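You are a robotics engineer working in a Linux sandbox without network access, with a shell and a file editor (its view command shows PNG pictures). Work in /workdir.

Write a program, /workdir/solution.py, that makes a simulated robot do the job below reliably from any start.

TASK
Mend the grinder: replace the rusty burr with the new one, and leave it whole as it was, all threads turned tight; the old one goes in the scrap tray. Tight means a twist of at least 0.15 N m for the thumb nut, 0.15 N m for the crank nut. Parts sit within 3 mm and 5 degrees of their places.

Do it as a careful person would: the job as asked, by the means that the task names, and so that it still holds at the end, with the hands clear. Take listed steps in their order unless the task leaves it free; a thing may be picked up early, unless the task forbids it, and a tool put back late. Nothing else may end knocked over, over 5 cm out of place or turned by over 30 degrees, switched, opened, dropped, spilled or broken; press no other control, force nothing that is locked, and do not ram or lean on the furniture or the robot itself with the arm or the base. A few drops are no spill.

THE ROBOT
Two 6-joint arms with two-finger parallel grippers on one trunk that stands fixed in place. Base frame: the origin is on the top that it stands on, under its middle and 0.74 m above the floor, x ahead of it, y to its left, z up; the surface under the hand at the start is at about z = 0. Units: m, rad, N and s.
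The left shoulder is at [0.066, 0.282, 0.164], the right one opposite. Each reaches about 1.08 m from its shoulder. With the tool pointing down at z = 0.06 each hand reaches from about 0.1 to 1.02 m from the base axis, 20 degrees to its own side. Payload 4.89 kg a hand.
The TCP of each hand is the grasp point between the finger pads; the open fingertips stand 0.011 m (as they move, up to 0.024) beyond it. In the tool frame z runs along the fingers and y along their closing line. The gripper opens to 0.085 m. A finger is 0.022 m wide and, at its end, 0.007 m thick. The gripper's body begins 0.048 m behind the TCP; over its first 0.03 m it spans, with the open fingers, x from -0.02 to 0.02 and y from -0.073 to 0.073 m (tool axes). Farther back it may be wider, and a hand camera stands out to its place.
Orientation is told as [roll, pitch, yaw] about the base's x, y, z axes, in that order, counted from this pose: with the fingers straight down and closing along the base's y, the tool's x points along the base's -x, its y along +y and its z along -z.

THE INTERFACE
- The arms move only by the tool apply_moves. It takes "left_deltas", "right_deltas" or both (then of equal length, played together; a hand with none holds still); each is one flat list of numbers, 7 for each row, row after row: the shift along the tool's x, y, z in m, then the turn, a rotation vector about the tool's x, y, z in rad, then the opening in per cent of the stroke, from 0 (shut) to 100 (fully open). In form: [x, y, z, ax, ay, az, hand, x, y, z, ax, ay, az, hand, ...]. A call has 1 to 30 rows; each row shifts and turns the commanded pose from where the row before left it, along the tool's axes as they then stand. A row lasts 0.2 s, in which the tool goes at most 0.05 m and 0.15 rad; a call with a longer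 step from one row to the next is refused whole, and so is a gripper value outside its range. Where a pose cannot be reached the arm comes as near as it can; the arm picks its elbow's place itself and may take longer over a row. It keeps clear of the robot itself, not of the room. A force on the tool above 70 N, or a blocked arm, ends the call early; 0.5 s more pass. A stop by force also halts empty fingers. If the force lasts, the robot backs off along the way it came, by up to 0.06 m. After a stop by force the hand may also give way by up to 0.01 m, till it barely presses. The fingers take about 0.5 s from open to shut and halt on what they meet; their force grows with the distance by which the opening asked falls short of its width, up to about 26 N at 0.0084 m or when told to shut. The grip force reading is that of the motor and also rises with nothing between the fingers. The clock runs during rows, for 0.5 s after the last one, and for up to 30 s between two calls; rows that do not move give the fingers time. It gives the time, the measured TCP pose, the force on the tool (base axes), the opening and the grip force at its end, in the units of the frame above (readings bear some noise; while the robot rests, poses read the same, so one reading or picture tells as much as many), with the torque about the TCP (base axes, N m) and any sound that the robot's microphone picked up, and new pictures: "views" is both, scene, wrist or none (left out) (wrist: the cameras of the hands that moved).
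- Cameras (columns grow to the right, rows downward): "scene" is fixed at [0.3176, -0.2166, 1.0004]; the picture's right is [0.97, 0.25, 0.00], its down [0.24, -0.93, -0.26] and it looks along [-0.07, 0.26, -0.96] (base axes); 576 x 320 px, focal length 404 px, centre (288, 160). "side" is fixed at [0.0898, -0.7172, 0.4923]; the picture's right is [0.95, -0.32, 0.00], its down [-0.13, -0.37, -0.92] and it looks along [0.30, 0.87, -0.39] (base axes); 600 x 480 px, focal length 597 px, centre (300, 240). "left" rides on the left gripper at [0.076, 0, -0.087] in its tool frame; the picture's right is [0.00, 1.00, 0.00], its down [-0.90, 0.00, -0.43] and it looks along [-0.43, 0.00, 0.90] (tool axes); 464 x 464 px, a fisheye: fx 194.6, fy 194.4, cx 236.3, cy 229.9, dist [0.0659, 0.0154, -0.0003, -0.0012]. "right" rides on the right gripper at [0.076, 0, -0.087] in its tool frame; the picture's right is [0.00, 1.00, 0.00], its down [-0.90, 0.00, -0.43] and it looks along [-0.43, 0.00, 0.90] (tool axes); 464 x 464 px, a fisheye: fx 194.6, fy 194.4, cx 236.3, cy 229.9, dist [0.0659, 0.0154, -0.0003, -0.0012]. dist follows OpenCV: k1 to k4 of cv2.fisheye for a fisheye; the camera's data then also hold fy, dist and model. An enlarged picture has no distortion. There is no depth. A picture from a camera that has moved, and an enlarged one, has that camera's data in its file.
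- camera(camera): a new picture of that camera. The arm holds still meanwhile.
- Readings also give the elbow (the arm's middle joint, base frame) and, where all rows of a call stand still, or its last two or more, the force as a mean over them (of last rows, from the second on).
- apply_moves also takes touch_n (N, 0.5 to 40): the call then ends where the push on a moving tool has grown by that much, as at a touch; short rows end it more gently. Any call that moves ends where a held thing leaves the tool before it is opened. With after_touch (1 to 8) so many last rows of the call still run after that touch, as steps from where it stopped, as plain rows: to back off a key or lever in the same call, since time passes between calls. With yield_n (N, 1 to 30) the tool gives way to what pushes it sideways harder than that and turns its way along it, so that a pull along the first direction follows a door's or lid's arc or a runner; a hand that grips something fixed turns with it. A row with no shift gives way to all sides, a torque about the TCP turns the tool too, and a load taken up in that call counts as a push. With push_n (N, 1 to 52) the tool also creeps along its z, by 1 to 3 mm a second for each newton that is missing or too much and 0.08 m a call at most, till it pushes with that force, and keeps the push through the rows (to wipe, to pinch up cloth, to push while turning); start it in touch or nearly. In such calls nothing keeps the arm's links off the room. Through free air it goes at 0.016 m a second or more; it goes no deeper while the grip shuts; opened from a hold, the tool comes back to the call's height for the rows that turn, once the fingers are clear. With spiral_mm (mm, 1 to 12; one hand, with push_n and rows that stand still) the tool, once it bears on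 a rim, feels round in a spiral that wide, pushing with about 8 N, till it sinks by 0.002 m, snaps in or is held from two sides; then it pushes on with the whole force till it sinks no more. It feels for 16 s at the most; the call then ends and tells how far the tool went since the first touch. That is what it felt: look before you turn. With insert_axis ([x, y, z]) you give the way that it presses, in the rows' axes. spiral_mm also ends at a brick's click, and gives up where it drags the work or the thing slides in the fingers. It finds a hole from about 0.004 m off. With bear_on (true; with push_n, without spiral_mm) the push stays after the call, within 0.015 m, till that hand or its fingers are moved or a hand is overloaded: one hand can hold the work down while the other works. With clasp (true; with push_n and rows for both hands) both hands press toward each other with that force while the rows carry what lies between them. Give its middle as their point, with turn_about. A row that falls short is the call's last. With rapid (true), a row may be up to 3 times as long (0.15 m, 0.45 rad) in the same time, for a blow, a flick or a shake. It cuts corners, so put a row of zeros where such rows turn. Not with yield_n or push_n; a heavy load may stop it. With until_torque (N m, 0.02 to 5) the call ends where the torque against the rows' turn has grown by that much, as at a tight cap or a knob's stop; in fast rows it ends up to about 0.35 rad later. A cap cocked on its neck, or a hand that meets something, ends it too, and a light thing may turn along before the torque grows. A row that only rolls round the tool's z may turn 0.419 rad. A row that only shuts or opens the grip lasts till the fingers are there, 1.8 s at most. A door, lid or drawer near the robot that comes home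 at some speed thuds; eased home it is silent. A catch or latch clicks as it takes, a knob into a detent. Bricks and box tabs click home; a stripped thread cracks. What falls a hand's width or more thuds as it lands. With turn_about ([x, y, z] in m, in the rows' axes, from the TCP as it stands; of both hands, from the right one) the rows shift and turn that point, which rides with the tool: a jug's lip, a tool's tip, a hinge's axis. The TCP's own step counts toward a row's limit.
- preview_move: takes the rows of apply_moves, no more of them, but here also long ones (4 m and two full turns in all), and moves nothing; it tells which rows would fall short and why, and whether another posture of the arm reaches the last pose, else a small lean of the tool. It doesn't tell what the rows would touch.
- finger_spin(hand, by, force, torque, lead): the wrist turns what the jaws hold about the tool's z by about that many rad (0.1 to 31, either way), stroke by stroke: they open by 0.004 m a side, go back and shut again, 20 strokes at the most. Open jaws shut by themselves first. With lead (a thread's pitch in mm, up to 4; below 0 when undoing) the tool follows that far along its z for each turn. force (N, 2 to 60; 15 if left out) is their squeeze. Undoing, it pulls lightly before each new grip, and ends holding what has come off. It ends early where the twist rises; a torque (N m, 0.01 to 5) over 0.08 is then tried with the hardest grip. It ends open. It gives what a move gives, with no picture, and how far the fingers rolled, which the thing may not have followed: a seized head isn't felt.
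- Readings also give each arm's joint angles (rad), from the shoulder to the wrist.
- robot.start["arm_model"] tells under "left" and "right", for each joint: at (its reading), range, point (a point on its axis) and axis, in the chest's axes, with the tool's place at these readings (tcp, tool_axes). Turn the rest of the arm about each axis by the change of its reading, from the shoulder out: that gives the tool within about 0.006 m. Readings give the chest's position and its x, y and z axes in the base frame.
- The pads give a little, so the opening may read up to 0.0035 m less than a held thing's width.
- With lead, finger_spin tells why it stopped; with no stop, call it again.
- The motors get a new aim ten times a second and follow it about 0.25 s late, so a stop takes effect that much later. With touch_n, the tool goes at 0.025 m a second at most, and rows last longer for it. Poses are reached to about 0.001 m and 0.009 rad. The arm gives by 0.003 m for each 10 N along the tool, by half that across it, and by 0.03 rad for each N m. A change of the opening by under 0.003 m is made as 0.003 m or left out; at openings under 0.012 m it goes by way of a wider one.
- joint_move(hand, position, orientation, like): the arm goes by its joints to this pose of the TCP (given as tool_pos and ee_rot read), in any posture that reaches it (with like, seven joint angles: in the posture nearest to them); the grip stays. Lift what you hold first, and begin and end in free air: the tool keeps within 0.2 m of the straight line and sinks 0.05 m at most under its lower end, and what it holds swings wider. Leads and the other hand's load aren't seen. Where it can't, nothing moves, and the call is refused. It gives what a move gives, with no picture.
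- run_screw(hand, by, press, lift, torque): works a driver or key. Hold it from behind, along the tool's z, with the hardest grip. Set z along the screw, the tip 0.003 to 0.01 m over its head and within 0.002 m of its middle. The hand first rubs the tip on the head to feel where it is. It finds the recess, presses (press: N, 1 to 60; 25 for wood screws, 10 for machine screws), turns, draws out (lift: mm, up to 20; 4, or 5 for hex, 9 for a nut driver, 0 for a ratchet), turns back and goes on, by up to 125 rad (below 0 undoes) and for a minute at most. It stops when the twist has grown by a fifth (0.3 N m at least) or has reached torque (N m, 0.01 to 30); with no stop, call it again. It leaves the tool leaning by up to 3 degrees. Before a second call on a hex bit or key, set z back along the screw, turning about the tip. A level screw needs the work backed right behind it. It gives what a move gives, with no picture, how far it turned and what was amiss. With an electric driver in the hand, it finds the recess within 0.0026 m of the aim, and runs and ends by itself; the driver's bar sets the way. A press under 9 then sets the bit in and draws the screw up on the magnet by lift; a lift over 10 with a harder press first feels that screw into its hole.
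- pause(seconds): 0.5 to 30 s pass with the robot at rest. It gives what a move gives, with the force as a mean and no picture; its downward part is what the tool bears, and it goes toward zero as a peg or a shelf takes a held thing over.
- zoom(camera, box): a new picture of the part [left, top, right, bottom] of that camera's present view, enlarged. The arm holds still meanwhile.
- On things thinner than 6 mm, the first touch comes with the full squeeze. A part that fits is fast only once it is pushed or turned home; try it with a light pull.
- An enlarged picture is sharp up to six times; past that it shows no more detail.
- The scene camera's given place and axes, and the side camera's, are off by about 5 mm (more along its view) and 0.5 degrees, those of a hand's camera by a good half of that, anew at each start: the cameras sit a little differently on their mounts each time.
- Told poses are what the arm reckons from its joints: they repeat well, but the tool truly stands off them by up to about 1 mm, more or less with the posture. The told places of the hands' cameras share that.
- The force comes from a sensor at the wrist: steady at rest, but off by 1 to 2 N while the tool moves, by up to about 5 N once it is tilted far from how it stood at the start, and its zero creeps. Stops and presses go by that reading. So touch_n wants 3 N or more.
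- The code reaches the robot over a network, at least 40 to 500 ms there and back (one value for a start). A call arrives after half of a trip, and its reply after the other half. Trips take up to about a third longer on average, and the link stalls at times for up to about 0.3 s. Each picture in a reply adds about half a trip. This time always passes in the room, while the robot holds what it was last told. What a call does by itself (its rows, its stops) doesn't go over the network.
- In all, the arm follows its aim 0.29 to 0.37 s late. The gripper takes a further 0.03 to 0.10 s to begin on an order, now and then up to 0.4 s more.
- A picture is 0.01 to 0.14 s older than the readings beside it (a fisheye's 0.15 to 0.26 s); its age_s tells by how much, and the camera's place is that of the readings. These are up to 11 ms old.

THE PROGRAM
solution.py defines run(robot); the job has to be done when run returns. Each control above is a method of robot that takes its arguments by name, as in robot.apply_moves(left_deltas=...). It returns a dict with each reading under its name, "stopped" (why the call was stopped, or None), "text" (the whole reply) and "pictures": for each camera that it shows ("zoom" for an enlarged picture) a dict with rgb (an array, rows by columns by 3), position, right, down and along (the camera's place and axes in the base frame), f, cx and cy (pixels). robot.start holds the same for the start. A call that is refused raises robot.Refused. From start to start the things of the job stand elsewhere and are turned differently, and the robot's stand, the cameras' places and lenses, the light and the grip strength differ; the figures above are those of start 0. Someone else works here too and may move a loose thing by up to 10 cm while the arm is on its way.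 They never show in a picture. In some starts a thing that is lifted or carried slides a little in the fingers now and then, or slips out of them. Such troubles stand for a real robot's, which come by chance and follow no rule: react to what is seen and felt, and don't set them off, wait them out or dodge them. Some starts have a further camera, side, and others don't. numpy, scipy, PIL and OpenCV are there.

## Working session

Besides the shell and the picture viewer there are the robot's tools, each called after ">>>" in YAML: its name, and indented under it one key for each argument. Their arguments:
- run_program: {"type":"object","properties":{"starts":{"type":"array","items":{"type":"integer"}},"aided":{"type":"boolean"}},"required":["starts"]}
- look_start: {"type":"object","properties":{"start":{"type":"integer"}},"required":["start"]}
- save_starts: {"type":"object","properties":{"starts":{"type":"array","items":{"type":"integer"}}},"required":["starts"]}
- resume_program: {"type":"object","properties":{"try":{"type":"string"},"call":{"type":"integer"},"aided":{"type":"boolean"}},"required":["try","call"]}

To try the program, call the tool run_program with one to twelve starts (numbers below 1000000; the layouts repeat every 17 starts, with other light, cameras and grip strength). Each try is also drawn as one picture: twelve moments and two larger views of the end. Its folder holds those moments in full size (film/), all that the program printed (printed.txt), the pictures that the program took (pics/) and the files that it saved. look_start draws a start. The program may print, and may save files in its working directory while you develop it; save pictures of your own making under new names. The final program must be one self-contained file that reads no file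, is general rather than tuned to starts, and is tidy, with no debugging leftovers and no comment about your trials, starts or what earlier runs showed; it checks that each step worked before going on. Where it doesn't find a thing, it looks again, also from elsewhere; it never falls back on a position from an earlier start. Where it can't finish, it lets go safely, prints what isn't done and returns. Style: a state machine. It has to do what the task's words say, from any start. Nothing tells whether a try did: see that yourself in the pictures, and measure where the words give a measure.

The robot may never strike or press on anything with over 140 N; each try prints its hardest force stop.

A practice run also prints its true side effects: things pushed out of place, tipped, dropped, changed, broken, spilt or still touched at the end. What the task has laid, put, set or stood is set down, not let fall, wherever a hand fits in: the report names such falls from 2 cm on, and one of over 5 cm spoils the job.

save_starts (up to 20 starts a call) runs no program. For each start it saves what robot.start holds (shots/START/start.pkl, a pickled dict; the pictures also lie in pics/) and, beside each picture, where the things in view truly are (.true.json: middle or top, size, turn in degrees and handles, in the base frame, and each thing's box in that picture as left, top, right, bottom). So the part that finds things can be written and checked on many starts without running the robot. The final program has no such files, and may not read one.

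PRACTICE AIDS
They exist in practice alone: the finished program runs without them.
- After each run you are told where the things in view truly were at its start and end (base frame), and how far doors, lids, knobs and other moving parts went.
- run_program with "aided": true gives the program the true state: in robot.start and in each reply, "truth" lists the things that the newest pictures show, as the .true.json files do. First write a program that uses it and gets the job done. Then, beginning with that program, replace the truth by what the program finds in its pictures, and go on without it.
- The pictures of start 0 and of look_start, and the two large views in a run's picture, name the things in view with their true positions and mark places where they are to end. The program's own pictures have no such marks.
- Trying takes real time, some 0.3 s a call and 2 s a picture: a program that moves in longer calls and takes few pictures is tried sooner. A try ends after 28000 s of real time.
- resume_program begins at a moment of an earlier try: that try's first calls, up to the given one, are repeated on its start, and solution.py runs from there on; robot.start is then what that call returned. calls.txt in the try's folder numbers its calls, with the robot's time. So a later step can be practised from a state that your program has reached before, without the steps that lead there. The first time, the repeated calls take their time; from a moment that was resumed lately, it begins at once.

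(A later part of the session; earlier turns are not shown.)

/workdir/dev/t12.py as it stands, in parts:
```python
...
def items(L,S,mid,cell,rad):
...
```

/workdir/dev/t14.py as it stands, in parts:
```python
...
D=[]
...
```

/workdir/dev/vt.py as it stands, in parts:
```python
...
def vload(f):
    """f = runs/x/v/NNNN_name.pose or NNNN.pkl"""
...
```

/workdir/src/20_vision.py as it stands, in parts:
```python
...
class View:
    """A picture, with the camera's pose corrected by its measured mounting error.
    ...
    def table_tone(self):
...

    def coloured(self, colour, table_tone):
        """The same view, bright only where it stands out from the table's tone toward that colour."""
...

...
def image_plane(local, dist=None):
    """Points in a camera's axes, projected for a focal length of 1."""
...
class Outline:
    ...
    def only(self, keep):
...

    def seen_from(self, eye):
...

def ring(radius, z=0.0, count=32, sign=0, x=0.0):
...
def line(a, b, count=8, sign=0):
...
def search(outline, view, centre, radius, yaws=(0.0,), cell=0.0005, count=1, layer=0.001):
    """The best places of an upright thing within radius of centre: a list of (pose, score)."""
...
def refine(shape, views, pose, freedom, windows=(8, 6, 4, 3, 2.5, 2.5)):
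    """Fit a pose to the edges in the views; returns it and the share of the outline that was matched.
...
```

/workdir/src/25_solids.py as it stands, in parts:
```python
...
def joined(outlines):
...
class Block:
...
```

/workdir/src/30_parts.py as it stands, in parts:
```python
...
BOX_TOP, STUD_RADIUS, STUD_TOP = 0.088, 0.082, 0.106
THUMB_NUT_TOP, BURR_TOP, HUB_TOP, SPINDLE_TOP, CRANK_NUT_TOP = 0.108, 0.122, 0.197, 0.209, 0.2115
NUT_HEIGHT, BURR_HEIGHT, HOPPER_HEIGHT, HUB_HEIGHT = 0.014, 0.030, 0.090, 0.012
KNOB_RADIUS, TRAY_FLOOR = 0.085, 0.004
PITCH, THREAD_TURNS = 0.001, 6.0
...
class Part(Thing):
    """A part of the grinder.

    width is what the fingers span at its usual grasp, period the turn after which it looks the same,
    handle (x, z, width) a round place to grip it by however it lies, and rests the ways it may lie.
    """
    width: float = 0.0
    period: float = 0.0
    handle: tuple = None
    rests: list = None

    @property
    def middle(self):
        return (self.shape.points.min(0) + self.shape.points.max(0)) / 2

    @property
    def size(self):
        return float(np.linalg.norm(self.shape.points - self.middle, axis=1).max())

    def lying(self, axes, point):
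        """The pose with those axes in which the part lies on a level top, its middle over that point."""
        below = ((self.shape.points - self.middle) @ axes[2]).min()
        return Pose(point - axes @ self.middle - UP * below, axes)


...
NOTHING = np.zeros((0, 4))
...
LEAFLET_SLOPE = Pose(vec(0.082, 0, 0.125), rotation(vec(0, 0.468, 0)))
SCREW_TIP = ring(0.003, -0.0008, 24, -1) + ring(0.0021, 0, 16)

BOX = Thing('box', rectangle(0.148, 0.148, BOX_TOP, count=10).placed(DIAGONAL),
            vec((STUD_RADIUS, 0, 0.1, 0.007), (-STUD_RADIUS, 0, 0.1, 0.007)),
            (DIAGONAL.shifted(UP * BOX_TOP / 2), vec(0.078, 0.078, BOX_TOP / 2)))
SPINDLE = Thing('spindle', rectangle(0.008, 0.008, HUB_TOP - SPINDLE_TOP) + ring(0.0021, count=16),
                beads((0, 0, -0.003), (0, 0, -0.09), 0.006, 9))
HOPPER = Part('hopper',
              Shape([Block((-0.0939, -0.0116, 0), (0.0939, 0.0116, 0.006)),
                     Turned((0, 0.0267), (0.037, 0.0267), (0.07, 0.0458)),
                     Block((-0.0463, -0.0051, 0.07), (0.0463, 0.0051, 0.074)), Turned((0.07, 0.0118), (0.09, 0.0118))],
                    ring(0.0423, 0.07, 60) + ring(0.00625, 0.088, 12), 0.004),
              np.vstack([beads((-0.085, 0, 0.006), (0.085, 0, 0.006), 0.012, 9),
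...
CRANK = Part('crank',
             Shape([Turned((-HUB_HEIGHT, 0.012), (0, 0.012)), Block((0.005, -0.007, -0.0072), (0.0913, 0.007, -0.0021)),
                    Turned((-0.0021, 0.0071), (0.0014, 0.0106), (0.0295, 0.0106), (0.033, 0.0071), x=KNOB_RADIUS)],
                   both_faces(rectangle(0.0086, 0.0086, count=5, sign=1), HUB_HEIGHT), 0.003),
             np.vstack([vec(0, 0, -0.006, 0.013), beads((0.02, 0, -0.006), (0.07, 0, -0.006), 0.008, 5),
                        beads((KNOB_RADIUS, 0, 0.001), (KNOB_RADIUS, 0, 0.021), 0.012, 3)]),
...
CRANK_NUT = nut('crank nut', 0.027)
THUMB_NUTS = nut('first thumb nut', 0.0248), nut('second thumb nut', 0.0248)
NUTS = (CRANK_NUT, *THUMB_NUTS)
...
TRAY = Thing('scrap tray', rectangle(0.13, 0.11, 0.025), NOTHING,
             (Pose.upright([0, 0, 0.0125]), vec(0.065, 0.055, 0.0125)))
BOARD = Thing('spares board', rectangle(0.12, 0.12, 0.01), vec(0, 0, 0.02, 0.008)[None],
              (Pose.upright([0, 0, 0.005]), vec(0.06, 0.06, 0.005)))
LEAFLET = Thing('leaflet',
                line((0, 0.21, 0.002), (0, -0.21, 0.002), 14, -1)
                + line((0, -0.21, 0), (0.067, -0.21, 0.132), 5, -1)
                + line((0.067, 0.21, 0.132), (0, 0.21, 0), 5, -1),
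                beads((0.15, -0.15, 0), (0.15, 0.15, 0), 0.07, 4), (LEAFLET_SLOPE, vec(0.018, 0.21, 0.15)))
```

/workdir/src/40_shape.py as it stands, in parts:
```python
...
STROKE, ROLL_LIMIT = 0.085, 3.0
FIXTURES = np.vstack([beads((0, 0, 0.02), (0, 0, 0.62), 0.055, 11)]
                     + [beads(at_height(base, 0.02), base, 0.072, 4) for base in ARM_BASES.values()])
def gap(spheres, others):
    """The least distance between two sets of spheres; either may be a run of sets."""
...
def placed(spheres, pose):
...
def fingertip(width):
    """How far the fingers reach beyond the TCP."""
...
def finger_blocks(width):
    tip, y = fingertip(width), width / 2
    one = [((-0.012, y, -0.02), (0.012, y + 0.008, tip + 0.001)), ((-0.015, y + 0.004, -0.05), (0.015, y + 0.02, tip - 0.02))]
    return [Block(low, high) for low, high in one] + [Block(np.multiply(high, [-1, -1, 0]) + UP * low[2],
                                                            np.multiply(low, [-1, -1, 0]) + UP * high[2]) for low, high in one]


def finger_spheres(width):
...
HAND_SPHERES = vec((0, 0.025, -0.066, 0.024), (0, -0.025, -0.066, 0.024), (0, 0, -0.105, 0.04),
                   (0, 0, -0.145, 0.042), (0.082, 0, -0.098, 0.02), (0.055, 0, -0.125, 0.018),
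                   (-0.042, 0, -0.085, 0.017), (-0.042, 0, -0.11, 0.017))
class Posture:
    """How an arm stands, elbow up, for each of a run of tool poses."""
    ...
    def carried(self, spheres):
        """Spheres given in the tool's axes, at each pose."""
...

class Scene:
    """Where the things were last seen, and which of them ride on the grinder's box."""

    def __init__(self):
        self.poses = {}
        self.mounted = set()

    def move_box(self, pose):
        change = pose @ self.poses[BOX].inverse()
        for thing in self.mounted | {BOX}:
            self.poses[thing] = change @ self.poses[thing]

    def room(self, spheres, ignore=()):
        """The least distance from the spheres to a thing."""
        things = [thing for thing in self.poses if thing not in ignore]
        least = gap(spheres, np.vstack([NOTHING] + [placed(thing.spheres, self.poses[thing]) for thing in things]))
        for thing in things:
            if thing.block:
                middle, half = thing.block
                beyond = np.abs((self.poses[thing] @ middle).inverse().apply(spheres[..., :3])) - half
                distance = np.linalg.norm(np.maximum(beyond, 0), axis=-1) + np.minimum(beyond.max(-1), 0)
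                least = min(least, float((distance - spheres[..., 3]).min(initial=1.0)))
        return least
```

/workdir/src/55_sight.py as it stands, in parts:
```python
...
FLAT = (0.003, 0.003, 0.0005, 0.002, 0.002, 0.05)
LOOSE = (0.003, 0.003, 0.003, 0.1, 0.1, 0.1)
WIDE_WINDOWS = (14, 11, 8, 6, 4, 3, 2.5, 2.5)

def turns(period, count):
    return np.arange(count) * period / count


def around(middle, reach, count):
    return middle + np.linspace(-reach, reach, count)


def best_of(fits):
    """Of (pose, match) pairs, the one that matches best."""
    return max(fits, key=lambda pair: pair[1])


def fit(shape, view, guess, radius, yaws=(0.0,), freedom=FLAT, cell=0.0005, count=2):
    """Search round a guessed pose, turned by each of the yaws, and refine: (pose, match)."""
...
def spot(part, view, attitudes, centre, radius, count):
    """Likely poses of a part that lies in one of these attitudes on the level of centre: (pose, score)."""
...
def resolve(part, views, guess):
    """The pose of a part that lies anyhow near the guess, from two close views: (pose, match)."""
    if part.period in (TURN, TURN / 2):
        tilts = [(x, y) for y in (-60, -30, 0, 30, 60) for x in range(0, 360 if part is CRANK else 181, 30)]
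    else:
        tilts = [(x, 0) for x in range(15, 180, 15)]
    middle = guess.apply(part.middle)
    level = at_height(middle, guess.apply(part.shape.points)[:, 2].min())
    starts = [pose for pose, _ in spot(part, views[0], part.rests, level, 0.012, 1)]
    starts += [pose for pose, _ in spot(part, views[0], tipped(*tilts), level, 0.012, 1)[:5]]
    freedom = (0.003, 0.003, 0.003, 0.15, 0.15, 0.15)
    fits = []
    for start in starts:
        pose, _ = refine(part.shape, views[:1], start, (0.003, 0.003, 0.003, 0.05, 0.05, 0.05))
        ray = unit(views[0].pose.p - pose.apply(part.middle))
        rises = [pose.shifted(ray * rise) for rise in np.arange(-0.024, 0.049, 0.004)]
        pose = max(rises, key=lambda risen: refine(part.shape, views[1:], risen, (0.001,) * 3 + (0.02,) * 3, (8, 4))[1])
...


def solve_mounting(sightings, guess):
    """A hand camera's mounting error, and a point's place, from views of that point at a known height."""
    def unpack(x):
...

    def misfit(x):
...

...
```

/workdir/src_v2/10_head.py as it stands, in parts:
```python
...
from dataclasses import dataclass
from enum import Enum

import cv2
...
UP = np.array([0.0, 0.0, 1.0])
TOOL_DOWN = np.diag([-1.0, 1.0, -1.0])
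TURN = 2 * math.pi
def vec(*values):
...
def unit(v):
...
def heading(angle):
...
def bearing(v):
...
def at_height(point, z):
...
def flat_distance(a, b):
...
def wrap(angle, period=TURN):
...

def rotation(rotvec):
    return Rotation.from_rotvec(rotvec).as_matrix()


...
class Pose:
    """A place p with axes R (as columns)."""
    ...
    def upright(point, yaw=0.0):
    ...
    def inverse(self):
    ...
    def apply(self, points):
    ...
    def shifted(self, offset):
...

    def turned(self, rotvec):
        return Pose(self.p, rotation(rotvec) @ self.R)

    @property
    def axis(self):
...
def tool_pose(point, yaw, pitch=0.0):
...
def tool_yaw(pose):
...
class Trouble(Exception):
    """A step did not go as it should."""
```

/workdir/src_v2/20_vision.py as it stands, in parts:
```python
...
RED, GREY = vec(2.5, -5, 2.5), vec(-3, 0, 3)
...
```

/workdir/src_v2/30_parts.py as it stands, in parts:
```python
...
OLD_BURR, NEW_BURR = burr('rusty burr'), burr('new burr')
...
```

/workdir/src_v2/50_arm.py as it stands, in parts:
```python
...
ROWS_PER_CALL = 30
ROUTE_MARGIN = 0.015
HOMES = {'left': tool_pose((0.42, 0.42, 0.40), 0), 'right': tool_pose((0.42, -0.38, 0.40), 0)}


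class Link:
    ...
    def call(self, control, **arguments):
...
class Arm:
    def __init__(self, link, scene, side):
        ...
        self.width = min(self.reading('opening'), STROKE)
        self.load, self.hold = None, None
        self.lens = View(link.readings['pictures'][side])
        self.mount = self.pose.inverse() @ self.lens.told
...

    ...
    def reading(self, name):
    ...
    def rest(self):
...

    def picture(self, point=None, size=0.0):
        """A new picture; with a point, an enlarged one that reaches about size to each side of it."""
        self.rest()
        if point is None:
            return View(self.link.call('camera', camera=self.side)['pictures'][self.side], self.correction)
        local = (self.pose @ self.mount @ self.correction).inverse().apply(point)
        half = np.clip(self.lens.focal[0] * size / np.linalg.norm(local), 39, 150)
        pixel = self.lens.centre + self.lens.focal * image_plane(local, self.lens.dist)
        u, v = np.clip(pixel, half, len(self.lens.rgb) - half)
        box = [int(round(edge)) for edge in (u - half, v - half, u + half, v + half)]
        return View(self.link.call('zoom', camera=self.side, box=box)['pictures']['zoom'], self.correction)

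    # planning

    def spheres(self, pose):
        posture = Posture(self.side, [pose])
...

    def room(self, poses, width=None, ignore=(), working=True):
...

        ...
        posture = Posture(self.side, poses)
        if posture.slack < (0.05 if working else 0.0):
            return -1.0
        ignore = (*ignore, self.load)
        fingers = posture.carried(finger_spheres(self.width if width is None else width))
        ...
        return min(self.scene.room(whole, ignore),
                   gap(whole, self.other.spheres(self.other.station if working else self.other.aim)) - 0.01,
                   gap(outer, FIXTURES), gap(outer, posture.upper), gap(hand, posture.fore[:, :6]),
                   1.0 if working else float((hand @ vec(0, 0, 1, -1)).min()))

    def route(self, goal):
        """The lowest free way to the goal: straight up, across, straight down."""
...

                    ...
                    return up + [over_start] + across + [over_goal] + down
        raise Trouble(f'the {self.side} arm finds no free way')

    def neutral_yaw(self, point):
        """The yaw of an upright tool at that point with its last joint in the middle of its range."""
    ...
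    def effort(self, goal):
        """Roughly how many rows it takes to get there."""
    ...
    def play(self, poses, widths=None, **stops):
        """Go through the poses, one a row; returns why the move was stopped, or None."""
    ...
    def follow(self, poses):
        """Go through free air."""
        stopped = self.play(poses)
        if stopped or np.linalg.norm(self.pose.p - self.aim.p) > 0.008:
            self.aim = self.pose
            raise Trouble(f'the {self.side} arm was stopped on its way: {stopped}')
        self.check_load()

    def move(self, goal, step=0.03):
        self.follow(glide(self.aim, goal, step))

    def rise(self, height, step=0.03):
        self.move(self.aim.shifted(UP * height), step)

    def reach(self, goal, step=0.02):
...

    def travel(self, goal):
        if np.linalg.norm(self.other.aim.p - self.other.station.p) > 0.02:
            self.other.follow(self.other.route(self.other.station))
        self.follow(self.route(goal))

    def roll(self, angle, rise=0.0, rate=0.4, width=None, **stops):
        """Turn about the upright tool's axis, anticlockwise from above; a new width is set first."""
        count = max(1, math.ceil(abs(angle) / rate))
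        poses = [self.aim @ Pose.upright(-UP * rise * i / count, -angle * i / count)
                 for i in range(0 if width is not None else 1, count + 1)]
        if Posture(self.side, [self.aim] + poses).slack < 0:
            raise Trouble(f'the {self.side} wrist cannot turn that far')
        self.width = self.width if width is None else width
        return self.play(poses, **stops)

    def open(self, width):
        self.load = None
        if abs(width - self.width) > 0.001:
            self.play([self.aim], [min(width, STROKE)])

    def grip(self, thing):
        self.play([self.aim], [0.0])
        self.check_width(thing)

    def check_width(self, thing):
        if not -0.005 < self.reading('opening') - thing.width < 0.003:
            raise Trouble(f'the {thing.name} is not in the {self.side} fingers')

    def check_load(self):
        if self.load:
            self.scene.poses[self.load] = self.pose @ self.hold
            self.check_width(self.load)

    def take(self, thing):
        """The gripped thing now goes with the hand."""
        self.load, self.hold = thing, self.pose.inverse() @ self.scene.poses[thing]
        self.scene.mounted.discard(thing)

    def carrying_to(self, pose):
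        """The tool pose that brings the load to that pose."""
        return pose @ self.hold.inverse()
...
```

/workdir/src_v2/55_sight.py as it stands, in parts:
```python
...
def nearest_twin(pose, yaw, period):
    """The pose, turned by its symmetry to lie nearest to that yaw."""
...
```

View /workdir/tmp/a0.png

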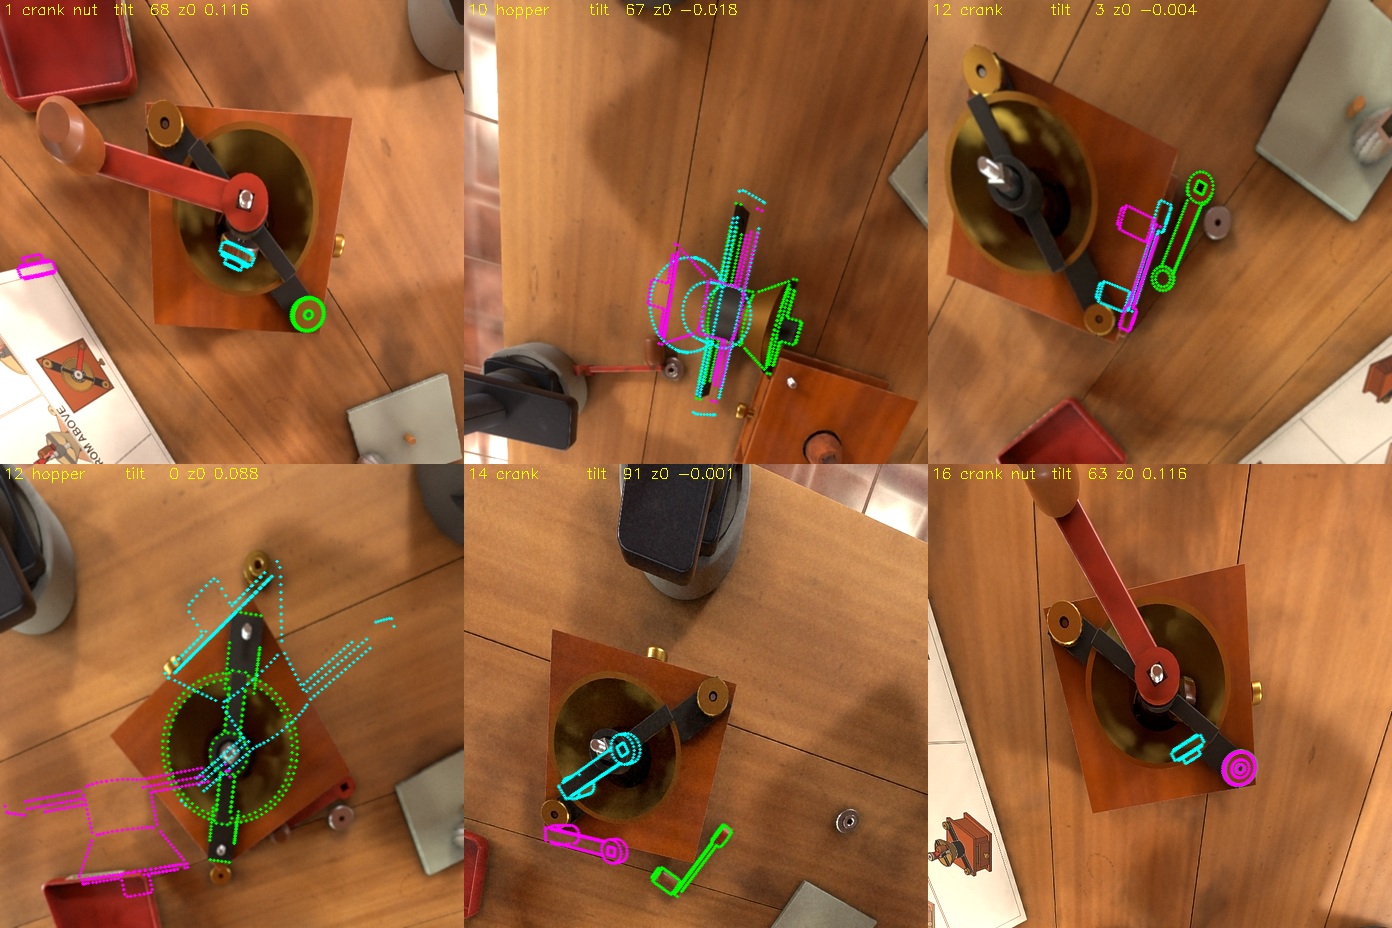

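```bash
cd /workdir
cat > dev/t15.py <<'E'
exec(open('/workdir/dev/t14.py').read().split("mode=sys")[0])
import random; random.seed(1); out={}
for d,part,T,ks in D[int(sys.argv[1])::2]:
    if len(ks)<4: continue
    vs=[vload(f'{d}/v/{k:04d}.pkl') for k in ks[2:]]; c=vec(*T['centre']); z0=.088 if T['foot_top_z'][0]>.06 else 0
    for q in ([THUMB_NUTS[0],NEW_BURR,THUMB_NUTS[0]]+[CRANK]*(part is HOPPER)+[HOPPER]*(part is CRANK) if part in (CRANK,HOPPER) else [NEW_BURR if part in NUTS else CRANK_NUT, THUMB_NUTS[0] if part is CRANK_NUT else CRANK_NUT]):
        off=heading(random.random()*7)*random.random()*(.06 if part in (CRANK,HOPPER) else 0)
        p,m=resolve(q,vs,q.lying(q.rests[0],at_height(c+off,z0))); out.setdefault(q.name[-8:]+' on '+part.name[-8:],[]).append(round(m,2))
for k in sorted(out): print(k,out[k])
E
export OMP_NUM_THREADS=1; (python3 dev/t15.py 0 > tmp/o0 & python3 dev/t15.py 1 > tmp/o1; wait); cat tmp/o0 tmp/o1 | sort; grep -h "would meet\|refused" runs/0[12]*/log.txt | cut -c1-420 | head -4
```

```text
crank on hopper [0.44, 0.43]
crank on hopper [0.47, 0.48, 0.36]
hopper on crank [0.34, 0.35, 0.34, 0.36]
hopper on crank [0.35, 0.41]
humb nut on crank [0.33, 0.48, 0.24, 0.48, 0.43, 0.48, 0.67, 0.48]
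humb nut on crank [0.65, 0.47, 0.54, 0.6]
humb nut on hopper [0.36, 0.38, 0.48, 0.48]
humb nut on hopper [0.42, 0.53, 0.39, 0.43, 0.41, 0.45]
humb nut on rank nut [0.37, 0.39, 0.49, 0.48]
humb nut on rank nut [0.44]
new burr on crank [0.4, 0.51, 0.49, 0.4]
new burr on crank [0.46, 0.48]
new burr on hopper [0.42, 0.37, 0.41]
new burr on hopper [0.46, 0.46]
new burr on humb nut [0.2, 0.38]
new burr on humb nut [0.37, 0.19, 0.24]
new burr on rank nut [0.23]
new burr on rank nut [0.3, 0.32, 0.19, 0.2]
rank nut on humb nut [0.47, 0.46]
rank nut on humb nut [0.67, 0.34, 0.72]
rank nut on new burr [0.33, 0.33]
rank nut on new burr [0.36, 0.36]
rank nut on sty burr [0.2, 0.2]
rank nut on sty burr [0.31, 0.31, 0.34, 0.34]
[278 399s]    STOP/SOUND  ["left hand out of reach, approached as far as the arm can: row 4 (row 4: the arm would meet the robot's body; short by 0.037 m and 0.0 rad)"]
[711 1133s]    STOP/SOUND  ['right hand out of reach, approached as far as the arm can: row 28 (row 28: the arm would meet the other arm; short by 0.036 m and 0.0 rad)']
```

```bash
cd /workdir && grep -l "would meet" runs/0[12]*/trace.txt | tr '\n' ' '; grep -h "would meet" runs/0[12]*/trace.txt | cut -c1-60 ; cat > dev/t16.py <<'E'
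exec(open('/workdir/dev/vt.py').read())
import re,ast
for f in sorted(glob.glob('runs/0[12]*/trace.txt')):
    for l in open(f):
        if 'would meet' not in l: continue
        P={}
        for h in 'lr':
            m=re.search(r' %s (\[.*?\]) (\[.*?\])'%h,l); P[h]=Pose(vec(*eval(m[1])),Rotation.from_euler('xyz',eval(m[2])).as_matrix()@TOOL_DOWN)
        S={}
        for h,side in (('l','left'),('r','right')):
            q=Posture(side,[P[h]]); hand=q.carried(np.vstack([HAND_SPHERES,finger_spheres(.04)])); S[h]=dict(hand=hand,wrist=q.wrist,fore=q.fore,upper=q.upper)
            print(f[5:16],l[:4],h,P[h].p,'yaw %.2f pitch %.2f slack %.2f'%(tool_yaw(P[h]),math.acos(-P[h].axis[2]),q.slack),{k:[round(gap(v,F),3) for F in (FIXTURES[:11],FIXTURES[11:])] for k,v in S[h].items()},'self',round(gap(np.hstack([hand,q.wrist]),q.upper),3))
        print('   arms',min((round(gap(a,b),3),i,j) for i,a in S['l'].items() for j,b in S['r'].items()),re.search('would meet.{25}',l)[0])
E
python3 dev/t16.py
```

```text
runs/019_start14/trace.txt runs/019_start4/trace.txt 278 apply_moves {'left_deltas': 6} t=398.8 l [0.2024, 0.2801
711 apply_moves {'right_deltas': 28} t=1132.8 l [0.4214, 0.4
019_start14 278  l [0.2024 0.2801 0.1227] yaw 0.88 pitch 0.00 slack 0.16 {'hand': [0.189, 0.068], 'wrist': [0.199, 0.101], 'fore': [0.322, 0.089], 'upper': [0.16, -0.058]} self 0.035
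019_start14 278  r [ 0.4204 -0.3795  0.3999] yaw 0.00 pitch 0.00 slack 0.60 {'hand': [0.434, 0.34], 'wrist': [0.367, 0.421], 'fore': [0.289, 0.302], 'upper': [0.133, -0.058]} self 0.271
   arms (0.416, 'hand', 'upper') would meet the robot's body; short 
019_start4/ 711  l [0.4214 0.4188 0.3948] yaw -0.00 pitch 0.00 slack 0.60 {'hand': [0.465, 0.338], 'wrist': [0.392, 0.417], 'fore': [0.273, 0.302], 'upper': [0.119, -0.058]} self 0.27
019_start4/ 711  r [0.1874 0.2041 0.1264] yaw -0.30 pitch 0.45 slack 0.51 {'hand': [0.178, 0.148], 'wrist': [0.139, 0.224], 'fore': [0.18, 0.307], 'upper': [0.081, -0.058]} self 0.275
   arms (0.016, 'upper', 'hand') would meet the other arm; short by 
```

```bash
cd /workdir
python3 - <<'E'
p='/workdir/src/40_shape.py'; s=open(p).read()
a=s.index("class Scene:"); b=s.index("    def room(self, spheres")
s=s[:a]+'''class Scene:
    """Where the things were last seen, which parts ride on the grinder, and how far each nut is on its thread."""

    def __init__(self):
        self.poses = {}
        self.mounted = {SPINDLE, OLD_BURR, HOPPER, CRANK, *NUTS}
        self.turns = dict.fromkeys(NUTS, THREAD_TURNS)

    def move_box(self, pose):
        change = pose @ self.poses[BOX].inverse()
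        for thing in (self.mounted | {BOX}) & set(self.poses):
            self.poses[thing] = change @ self.poses[thing]

    def seat(self, part):
        """Where a part belongs, as the box and the spindle now stand."""
        box, spindle = self.poses[BOX], self.poses[SPINDLE]
        if part is HOPPER:
            return box.shifted(UP * BOX_TOP)
        if part in THUMB_NUTS:
            side = Pose.upright(UP * THUMB_NUT_TOP, math.pi * THUMB_NUTS.index(part))
            return box @ side @ Pose.upright((STUD_RADIUS, 0, 0))
        height = {CRANK_NUT: CRANK_NUT_TOP, CRANK: HUB_TOP}.get(part, BURR_TOP)
        return Pose.upright(at_height(spindle.p, height), spindle.yaw)

    def entry(self, part):
        """How far above its seat a part comes clear of the spindle or of its stud."""
        top = STUD_TOP if part in THUMB_NUTS else SPINDLE_TOP
        return top - self.seat(part).p[2] - part.shape.points[:, 2].min()

    def hangs(self, part, pose):
        """Whether a part at that pose is on the spindle or on its stud."""
        offset = pose.p - self.seat(part).p
        return (pose.tilt < 0.45 and math.hypot(*offset[:2]) < (0.015 if part is HOPPER else 0.006)
                and -0.008 < offset[2] < self.entry(part) + 0.003)

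    def seated(self, part):
        """Whether a part is home; a crank droops till its nut is on."""
        pose, seat = self.poses[part], self.seat(part)
        rise = PITCH * (THREAD_TURNS - self.turns[part]) if part in NUTS else 0.0
        return (abs(pose.p[2] - seat.p[2] - rise) < 0.004 and flat_distance(pose.p, seat.p) < 0.004
                and pose.tilt < (0.21 if part is CRANK else 0.09))

    def over(self, thing, point, margin=0.0):
        """Whether the point lies over the thing's block."""
        middle, half = thing.block
        return bool((np.abs((self.poses[thing] @ middle).inverse().apply(point)) < half + margin)[:2].all())

'''+s[b:]
s=s.replace('''    one = [((-0.012, y, -0.02), (0.012, y + 0.008, tip + 0.001)), ((-0.015, y + 0.004, -0.05), (0.015, y + 0.02, tip - 0.02))]
    return [Block(low, high) for low, high in one] + [Block(np.multiply(high, [-1, -1, 0]) + UP * low[2],
                                                            np.multiply(low, [-1, -1, 0]) + UP * high[2]) for low, high in one]
''','''    one = [(0.012, y, y + 0.008, -0.02, tip + 0.001), (0.015, y + 0.004, y + 0.02, -0.05, tip - 0.02)]
    return [Block((-x, near, back), (x, far, front)) for x, inner, outer, back, front in one
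            for near, far in ((inner, outer), (-outer, -inner))]


def lowest_fingertip(tool, width):
    corners = [(x, y, fingertip(width)) for x in (-0.011, 0.011) for y in (-width / 2 - 0.007, width / 2 + 0.007)]
    return tool.apply(corners)[:, 2].min()
''')
open(p,'w').write(s)

p='/workdir/src/30_parts.py'; s=open(p).read()
s=s.replace('''    def lying(self, axes, point):''','''    def foot(self, pose):
        """The height of its lowest point."""
        return pose.apply(self.shape.points)[:, 2].min()

    def lying(self, axes, point):''')
s=s.replace('''        below = ((self.shape.points - self.middle) @ axes[2]).min()
        return Pose(point - axes @ self.middle - UP * below, axes)
''','''        pose = Pose(point - axes @ self.middle, axes)
        return pose.shifted(UP * (point[2] - self.foot(pose)))
''')
s=s.replace("    @property\n    def middle","    @cached_property\n    def middle").replace("    @property\n    def size","    @cached_property\n    def size")
s=s.replace("SCREW_TIP = ring(0.003, -0.0008, 24, -1) + ring(0.0021, 0, 16)\n","""SCREW_TIP = ring(0.003, -0.0008, 24, -1) + ring(0.0021, 0, 16)
CRANK_ARM = (line((0.015, -0.007, -0.003), (0.072, -0.007, -0.003), 14)
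             + line((0.072, 0.007, -0.003), (0.015, 0.007, -0.003), 14))
""")
s=s.replace("KNOB_RADIUS, TRAY_FLOOR = 0.085, 0.004","KNOB_RADIUS, HOPPER_RIM, TRAY_FLOOR, BOARD_TOP = 0.085, 0.158, 0.004, 0.01")
s=s.replace("NUT_HEIGHT, BURR_HEIGHT, HOPPER_HEIGHT, HUB_HEIGHT = 0.014, 0.030, 0.090, 0.012","NUT_HEIGHT, BURR_HEIGHT, HUB_HEIGHT = 0.014, 0.030, 0.012")
open(p,'w').write(s)
p='/workdir/src/10_head.py'; s=open(p).read()
s=s.replace("from enum import Enum\n","from enum import Enum, auto\nfrom functools import cached_property\n")
s=s.replace('''    def turned(self, rotvec):
        return Pose(self.p, rotation(rotvec) @ self.R)
''','''    def backed(self, distance):
        """Drawn back along its own z."""
        return self.shifted(-distance * self.axis)

    def spun(self, angle):
        """Turned about its own z."""
        return self @ Pose.upright([0, 0, 0], angle)
''')
open(p,'w').write(s)

p='/workdir/src/50_arm.py'; s=open(p).read()
s=s.replace("""        self.load, self.hold = None, None
""","""        self.load, self.hold, self.span = None, None, 0.0
        self.refused = []
""")
a=s.index("    def picture(self"); b=s.index("    # planning")
s=s[:a]+'''    def picture(self, point=None, size=0.0):
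        """A new picture; with a point, an enlarged one that reaches about size to each side of it."""
        self.rest()
        if point is None:
            picture = self.link.call('camera', camera=self.side)['pictures'][self.side]
        else:
            local = (self.pose @ self.mount @ self.correction).inverse().apply(point)
            half = np.clip(self.lens.focal[0] * size / np.linalg.norm(local), 39, 150)
            pixel = self.lens.centre + self.lens.focal * image_plane(local, self.lens.dist)
            u, v = np.clip(pixel, half, len(self.lens.rgb) - half)
            box = [int(round(bound)) for bound in (u - half, v - half, u + half, v + half)]
            picture = self.link.call('zoom', camera=self.side, box=box)['pictures']['zoom']
        return View(picture, self.correction, self.pose, finger_blocks(self.reading('opening')))

'''+s[b:]
s=s.replace("""        if posture.slack < (0.05 if working else 0.0):
            return -1.0
""","""        if posture.slack < (0.05 if working else 0.0) or any(alike(a, b) for a in self.refused for b in poses):
            return -1.0
""")
s=s.replace("self.other.aim)) - 0.01,","self.other.aim)) - 0.02,").replace("gap(outer, posture.upper), gap(hand","gap(outer, posture.upper) - 0.015, gap(hand")
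s=s.replace('''        if stopped or np.linalg.norm(self.pose.p - self.aim.p) > 0.008:
            self.aim = self.pose
            raise Trouble(f'the {self.side} arm was stopped on its way: {stopped}')
        self.check_load()
''','''        self.check_load()
        if stopped:
            raise Trouble(f'the {self.side} arm was {stopped}')
        if np.linalg.norm(self.pose.p - self.aim.p) > 0.008:
            self.refused.append(self.aim)
            self.aim = self.pose
            raise Trouble(f'the {self.side} arm fell short')
''')
a=s.index("    def travel(self")
s=s[:a]+'''    def travel(self, goal):
        if np.linalg.norm(self.other.aim.p - self.other.station.p) > 0.02:
            self.other.follow(self.other.route(self.other.station))
        self.follow(self.route(goal))

    def roll(self, angle, rise=0.0, rate=0.4, width=None, **stops):
        """Turn about the upright tool's axis, anticlockwise from above; a new width is set first."""
        count = max(1, math.ceil(abs(angle) / rate))
        poses = [self.aim @ Pose.upright(-UP * rise * i / count, -angle * i / count) for i in range(count + 1)]
        if Posture(self.side, poses).slack < 0:
            raise Trouble(f'the {self.side} wrist cannot turn that far')
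        if width is None:
            return self.play(poses[1:], **stops)
        self.width = width
        return self.play(poses, **stops)

    def roll_open(self, angle, height, width):
        """Let go, and turn back to that true height; the commanded height creeps from grip to grip."""
        self.aim = Pose(at_height(self.aim.p, self.pose.p[2]), self.aim.R)
        self.roll(angle, height - self.pose.p[2], width=width)

    def open(self, width):
        self.load = None
        if abs(min(width, STROKE) - self.width) > 0.001:
            self.play([self.aim], [min(width, STROKE)])

    def grip(self, part, span=None):
        self.span = span or part.width
        self.play([self.aim], [0.0])
        self.check_grip(part)

    def holds(self):
        return -0.005 < self.reading('opening') - self.span < 0.003

    def check_grip(self, part):
        if not self.holds():
            raise Trouble(f'the {part.name} is not in the {self.side} fingers')

    def check_load(self):
        if self.load:
            self.scene.poses[self.load] = self.pose @ self.hold
            self.check_grip(self.load)

    def take(self, part):
        """The gripped part now goes with the hand."""
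        self.load, self.hold = part, self.pose.inverse() @ self.scene.poses[part]
        self.scene.mounted.discard(part)

    def carrying_to(self, pose):
        """The tool pose that brings the load to that pose."""
        return pose @ self.hold.inverse()

    # looking

    def viewpoint(self, point, height):
        """A tool pose with the camera that high over the point, or as nearly over it as there is room."""
        inward = unit(at_height(WORK_CENTRE - point, 0))
        options = []
        for offset in (UP * 0, UP * 0.06, inward * 0.07, inward * 0.14 + UP * 0.1):
            poses = [Pose(point + UP * height + offset - axes @ self.mount.p, axes)
                     for axes in (tool_axes(yaw, pitch) for pitch in (0.0, 0.45) for yaw in tool_yaw(self.aim) + turns(TURN, 12))]
            options += sorted(poses, key=lambda pose: self.effort(pose) + 200 * (1 + pose.axis[2]))
        return choose(options, self.room_to_pass, f'place for the {self.side} camera to look from', ample=0.018)

    def look_down(self, point, height, size):
        """An enlarged picture from above the point."""
        self.travel(self.viewpoint(point, height))
        return self.picture(point, size)

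    def room_to_pass(self, pose):
        """The clearance at a pose that a route is to end at."""
        posture = Posture(self.side, [pose])
        load = placed(self.load.spheres, self.hold) if self.load else NOTHING
        ends = posture.carried(np.vstack([finger_spheres(self.width), load]))
        return min(self.room([pose]), self.scene.room(ends, [self.load]))


def alike(a, b):
    return np.linalg.norm(a.p - b.p) < 0.03 and np.trace(a.R.T @ b.R) > 2.75


def choose(options, room, what, ample=0.025, least=0.004):
    """The first option with ample room, else the roomiest."""
    best, most = None, least
    for option in options:
        clearance = room(option)
        if clearance >= ample:
            return option
        if clearance > most:
            best, most = option, clearance
    if best is None:
        raise NoRoom(f'there is no {what}')
    return best
'''
s=s.replace("raise Trouble(f'the {self.side} arm finds no free way')","raise NoRoom(f'the {self.side} arm finds no free way')")
s=s.replace("ROUTE_MARGIN = 0.015\n","ROUTE_MARGIN = 0.015\nWORK_CENTRE = vec(0.34, 0, 0)\n")
open(p,'w').write(s)
p='/workdir/src/10_head.py'; s=open(p).read()
s=s.rstrip('\n')+'''


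class NoRoom(Trouble):
    """No way was found that keeps clear of everything."""
'''
s=s.replace('''def rotation(rotvec):''','''def turns(period, count):
    return np.arange(count) * period / count


def around(middle, reach, count):
    return middle + np.linspace(-reach, reach, count)


def rotation(rotvec):''')
open(p,'w').write(s)
p='/workdir/src/55_sight.py'; s=open(p).read()
a=s.index("def turns("); b=s.index("def best_of")
s=s[:a]+s[b:]
s=s.replace("level = at_height(middle, guess.apply(part.shape.points)[:, 2].min())","level = at_height(middle, part.foot(guess))")
s=s.replace('''def solve_mounting''','''def nearest_twin(pose, other, period):
    """The pose, turned by its symmetry to lie nearest to the other one."""
    yaw = (pose.inverse() @ other).yaw
    return pose.spun(yaw - wrap(yaw, period) if period else yaw)


def solve_mounting''')
s=s.replace("LOOSE = (0.003, 0.003, 0.003, 0.1, 0.1, 0.1)","FIRM = (0.002, 0.002, 0.002, 0.04, 0.04, 0.05)\nLOOSE = (0.003, 0.003, 0.003, 0.09, 0.09, 0.09)")
open(p,'w').write(s)
E
cat > src/60_eyes.py <<'E'


# ---------------------------------------------------------------- looking

LOOKOUTS = [{'right': tool_pose((0.38, -0.12, 0.38), 0), 'left': tool_pose((0.38, 0.18, 0.38), 0)},
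            {'right': tool_pose((0.32, -0.26, 0.38), -0.5), 'left': tool_pose((0.32, 0.3, 0.38), 0.5)},
            {'right': tool_pose((0.46, 0.0, 0.42), 0.4), 'left': tool_pose((0.46, 0.08, 0.42), -0.4)}]
CALIBRATION_VIEWS = [(2.1, (0.05, 0.03, 0.05)), (2.1, (0, 0, 0.05)), (0, (0, 0, 0.05)), (0, (0, 0, 0.1)),
                     (0, (0.076, 0, 0.06)), (-2.1, (0, 0, 0.05)), (-2.1, (0.05, -0.03, 0.05))]
TILE = 0.16
TILES = [vec(x, y, 0) for x in np.arange(0.08, 0.6, TILE) for y in np.arange(-0.44, 0.6, TILE)]


class Eyes:
    """Finds and measures things with the hand cameras, and keeps the scene up to date."""

    def __init__(self, scene, arms):
        self.scene, self.poses, self.arms = scene, scene.poses, arms

    @staticmethod
    def accept(name, pose, match, least):
        if match < least:
            raise Trouble(f'the {name} is not seen where it should be')
        return pose

    def look(self, point, height, size, arm=None):
        """An enlarged picture from above, by that arm if it has room, else by the nearer one: (arm, view)."""
        first = arm or self.arms[int(point[1] < -0.05)]
        try:
            return first, first.look_down(point, height, size)
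        except NoRoom:
            return first.other, first.other.look_down(point, height, size)

    # the large things

    def outline(self, thing):
        """A large thing's edges as seen from above; for the box, with what is mounted on it."""
        if thing is not BOX:
            return thing.shape
        seated = {part for part in self.scene.mounted - {SPINDLE} if part not in self.poses or self.scene.seated(part)}
        edges = [BOX.shape, ring(0.0215, BOX_TOP, 20)]
        if HOPPER in seated:
            edges[1] = HOPPER.shape.seen_from(UP * 0.3).only(slice(None, None, 3)).placed(Pose.upright(UP * BOX_TOP))
        for nut_, x in zip(THUMB_NUTS, (STUD_RADIUS, -STUD_RADIUS)):
            edges.append(ring(0.012, THUMB_NUT_TOP, 16, x=x) if nut_ in seated else ring(0.003, STUD_TOP, 16, -1, x))
        return joined(edges)

    def scan(self, things):
        """Find large things anywhere on the table, from one lookout after another."""
        def best_in(thing, arm, view):
            if thing in (TRAY, BOARD):
                view = view.coloured(RED if thing is TRAY else GREY, arm.table_tone)
            yaws, cell = (turns(TURN, 120), 0.006) if thing is LEAFLET else (turns(math.pi, 36), 0.0035)
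            return search(self.outline(thing), view, vec(0.38, 0, 0), 0.5, yaws, cell, layer=0.002)[0]

        found = {}
        for lookout in LOOKOUTS:
            views = []
            for arm in self.arms[::-1]:
                arm.travel(lookout[arm.side])
                views.append((arm, arm.picture()))
                arm.table_tone = views[-1][1].table_tone()
            for thing in set(things) - set(found):
                pose, score = best_of(best_in(thing, arm, view) for arm, view in views)
                if score > 0.42:
                    found[thing] = pose
            if len(found) == len(things):
                return found
        raise Trouble('not in sight: ' + ', '.join(thing.name for thing in things if thing not in found))

    def survey(self):
        self.poses.clear()
        self.poses.update(self.scan([BOX, TRAY, BOARD, LEAFLET]))
        self.poses[SPINDLE] = self.poses[BOX].shifted(UP * SPINDLE_TOP)
        for part in self.scene.mounted - {SPINDLE}:
            self.poses[part] = self.scene.seat(part)

    def locate(self, thing, arm=None):
        """Measure the box, the tray or the board; if it has been moved, look for it."""
        def measure(guess):
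            outline = self.outline(thing)
            _, view = self.look(at_height(guess.p, outline.points[0, 2]), 0.29, 0.115, arm)
            return fit(outline, view, guess, 0.02, around(0, 0.15, 11), cell=0.001)

        least = 0.45
        pose, match = measure(self.poses[thing])
        if match < least:
            pose, match = measure(nearest_twin(self.scan([thing])[thing], self.poses[thing], math.pi))
        pose = Pose.upright(at_height(self.accept(thing.name, pose, match, least).p, 0), pose.yaw)
        if thing is BOX:
            self.scene.move_box(pose)
        self.poses[thing] = pose

    # the spindle and what is on it

    def locate_crank(self, arm):
        """The way that the mounted crank points."""
        self.locate(BOX, arm)
        hub = self.scene.seat(CRANK).p
        arm, view = self.look(at_height(hub, BOX_TOP), 0.29, 0.13, arm)
        pose, _ = search(CRANK_ARM, view.coloured(RED, arm.table_tone), hub, 0.001, turns(TURN, 180), 0.001)[0]
        pose, match = refine(CRANK_ARM, [view], Pose.upright(hub, pose.yaw), (0, 0.0005, 0.001, 0, 0.02, 0.05))
        self.point_crank(self.accept(CRANK.name, pose, match, 0.3).yaw)

    def point_crank(self, yaw):
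        for thing in (SPINDLE, CRANK):
            self.poses[thing] = Pose.upright(self.poses[thing].p, yaw)

    def locate_spindle(self, arm):
        """The place of the bare spindle, and the turn of its square."""
        self.locate(BOX, arm)
        guess = self.poses[SPINDLE]
        _, view = self.look(guess.p, 0.15, 0.02, arm)
        pose, match = fit(SPINDLE.shape, view, guess, 0.008, around(0, math.pi / 4, 19), cell=0.0003)
        self.accept(SPINDLE.name, pose, match, 0.45)
        self.poses[SPINDLE] = Pose.upright(at_height(pose.p, SPINDLE_TOP), pose.yaw)

    def locate_screw(self, arm, nut_):
        """The seat of a nut, from the tip of its screw."""
        seat = self.scene.seat(nut_)
        tip = Pose.upright(at_height(seat.p, STUD_TOP if nut_ in THUMB_NUTS else SPINDLE_TOP))
        tip, match = fit(SCREW_TIP, arm.look_down(tip.p, 0.15, 0.02), tip, 0.005, cell=0.0003)
        return Pose(at_height(self.accept(f'screw of the {nut_.name}', tip, match, 0.3).p, seat.p[2]), seat.R)

    def calibrate(self, arm):
        """Measure how a hand camera sits, by looking at the crank nut from all round."""
        nut_pose = Pose.upright(self.poses[CRANK_NUT].p)
        neutral, sightings = arm.neutral_yaw(nut_pose.p), []
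        for turn, offset in CALIBRATION_VIEWS:
            arm.travel(tool_pose(nut_pose.spun(neutral + turn).apply(offset), neutral + turn))
            view = arm.picture(nut_pose.p, 0.025)
            ray = unit(nut_pose.p - view.pose.p)
            seen, match = best_of(fit(CRANK_NUT.shape, view, nut_pose.shifted(depth * ray), 0.015,
                                      freedom=(0.003, 0.003, 0.004, 0, 0, 0), count=1) for depth in around(0, 0.012, 5))
            if match > 0.45:
                sightings.append((view.told, view.pose.inverse().apply(seen.p)))
        if len(sightings) < 5:
            raise Trouble(f'the {arm.side} camera does not see the crank nut well')
        correction, nut_top, error = solve_mounting(sightings, nut_pose.p)
        if error > 0.006:
            raise Trouble(f'the views of the {arm.side} camera do not agree')
        arm.correction = correction
        self.poses[CRANK_NUT] = Pose.upright(nut_top)

    # the parts

    def sight(self, arm, part, freedom=None):
        """Measure a part again from where the hand stands."""
        guess = self.poses[part]
        freedom = freedom or (LOOSE if part is CRANK else FLAT if guess.tilt < 0.02 else FIRM)
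        view = arm.picture(guess.apply(part.middle), 0.7 * part.size + 0.012)
        pose, match = best_of([refine(part.shape, [view], guess, freedom, WIDE_WINDOWS),
                               fit(part.shape, view, guess, 0.01, around(0, 0.16, 9) if part.period else (0,), freedom)])
        self.poses[part] = nearest_twin(self.accept(part.name, pose, match, 0.42), guess, part.period)

    def measure_load(self, arm):
        """See how the load sits in the fingers, where it may have slid or swung."""
        part, guess = arm.load, arm.pose @ arm.hold
        view = arm.picture(guess.apply(part.middle), 0.6 * part.size + 0.01)
        starts = [guess.shifted(arm.pose.R @ vec(x, 0, 0) + UP * z) for x in around(0, 0.003, 3) for z in (0.003, 0, -0.003, -0.007)]
        pose, match = best_of(refine(part.shape, [view], start, LOOSE, WIDE_WINDOWS) for start in starts)
        self.poses[part] = nearest_twin(self.accept(f'held {part.name}', pose, match, 0.35), guess, part.period)
        arm.hold = arm.pose.inverse() @ self.poses[part]

    def possible(self, part, pose):
        """Whether a part could lie there: not sunk into anything, and not just another part that is known."""
        middle = pose.apply(part.middle)
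        others = [thing for thing in self.poses if thing is not part]
        floor = BOX_TOP if self.scene.over(BOX, middle, -0.008) else 0.0
        propped = self.scene.room(placed(part.spheres, pose), [part]) < 0.008
        return (floor - 0.006 < part.foot(pose) and (propped or part.foot(pose) < 0.006)
                and gap(np.append(middle, 0)[None], FIXTURES) > 0
                and all(np.linalg.norm(middle - self.poses[other].apply(other.middle)) > 0.012 for other in others
                        if isinstance(other, Part) and (other.period == part.period or other is CRANK))
                and self.scene.room(np.append(middle, 0)[None], [thing for thing in self.poses if thing is not LEAFLET]) > 0)

    def inspect(self, part, guess):
        """Look closely from two places; true if the part is there, however it lies."""
        middle, size = guess.apply(part.middle), part.size + 0.016
        try:
            arm, view = self.look(middle, 0.15 + part.size, size)
            aside = [arm.aim.shifted(0.07 * heading(bearing(view.pose.p - middle) + turn) + UP * z)
                     for z in (0, 0.05) for turn in (math.pi, 2.3, -2.3, 1.57, -1.57, 0.8, -0.8, 0)]
            arm.travel(choose(aside, arm.room_to_pass, 'second place to look from'))
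        except NoRoom:
            return False
        pose, match = resolve(part, [view, arm.picture(middle, size)], guess)
        if match < 0.55 or not self.possible(part, pose):
            return False
        self.poses[part] = nearest_twin(pose, guess, part.period)
        return True

    def suspects(self, part, centre, radius):
        """Poses near the centre at which something looks like the part: (pose, match)."""
        levels = [0.0]
        if self.scene.over(BOX, centre, radius):
            levels += [BOX_TOP] + [HOPPER_RIM] * (HOPPER in self.scene.mounted and part is CRANK)
        try:
            _, view = self.look(centre, 0.32, radius + 0.5 * part.size + 0.01)
        except NoRoom:
            return []
        poses = [pose for level in levels for pose, _ in spot(part, view, part.rests, at_height(centre, level), radius, 6)]
        fits = [refine(part.shape, [view], pose, (0.002, 0.002, 0.002, 0.08, 0.08, 0.08)) for pose in poses]
        return [(pose, match) for pose, match in fits if match > 0.45 and self.possible(part, pose)]

    def hunt(self, part, near):
        """Search the table for a part, outward from a point; true if it is found."""
        tiles = sorted(TILES, key=lambda tile: flat_distance(tile, near))
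        tried = []
        for batch in ([at_height(near, 0)], tiles[:4], tiles[4:12], tiles[12:]):
            suspects = [suspect for tile in batch for suspect in self.suspects(part, tile, 0.55 * TILE)]
            limit = len(tried) + 1 + min(len(batch), 4)
            for pose, _ in sorted(suspects, key=lambda pair: -pair[1]):
                middle = pose.apply(part.middle)
                if len(tried) < limit and all(np.linalg.norm(middle - place) > 0.01 for place in tried):
                    tried.append(middle)
                    if self.inspect(part, pose):
                        return True
        return False
E
```

```text
(no output)
```

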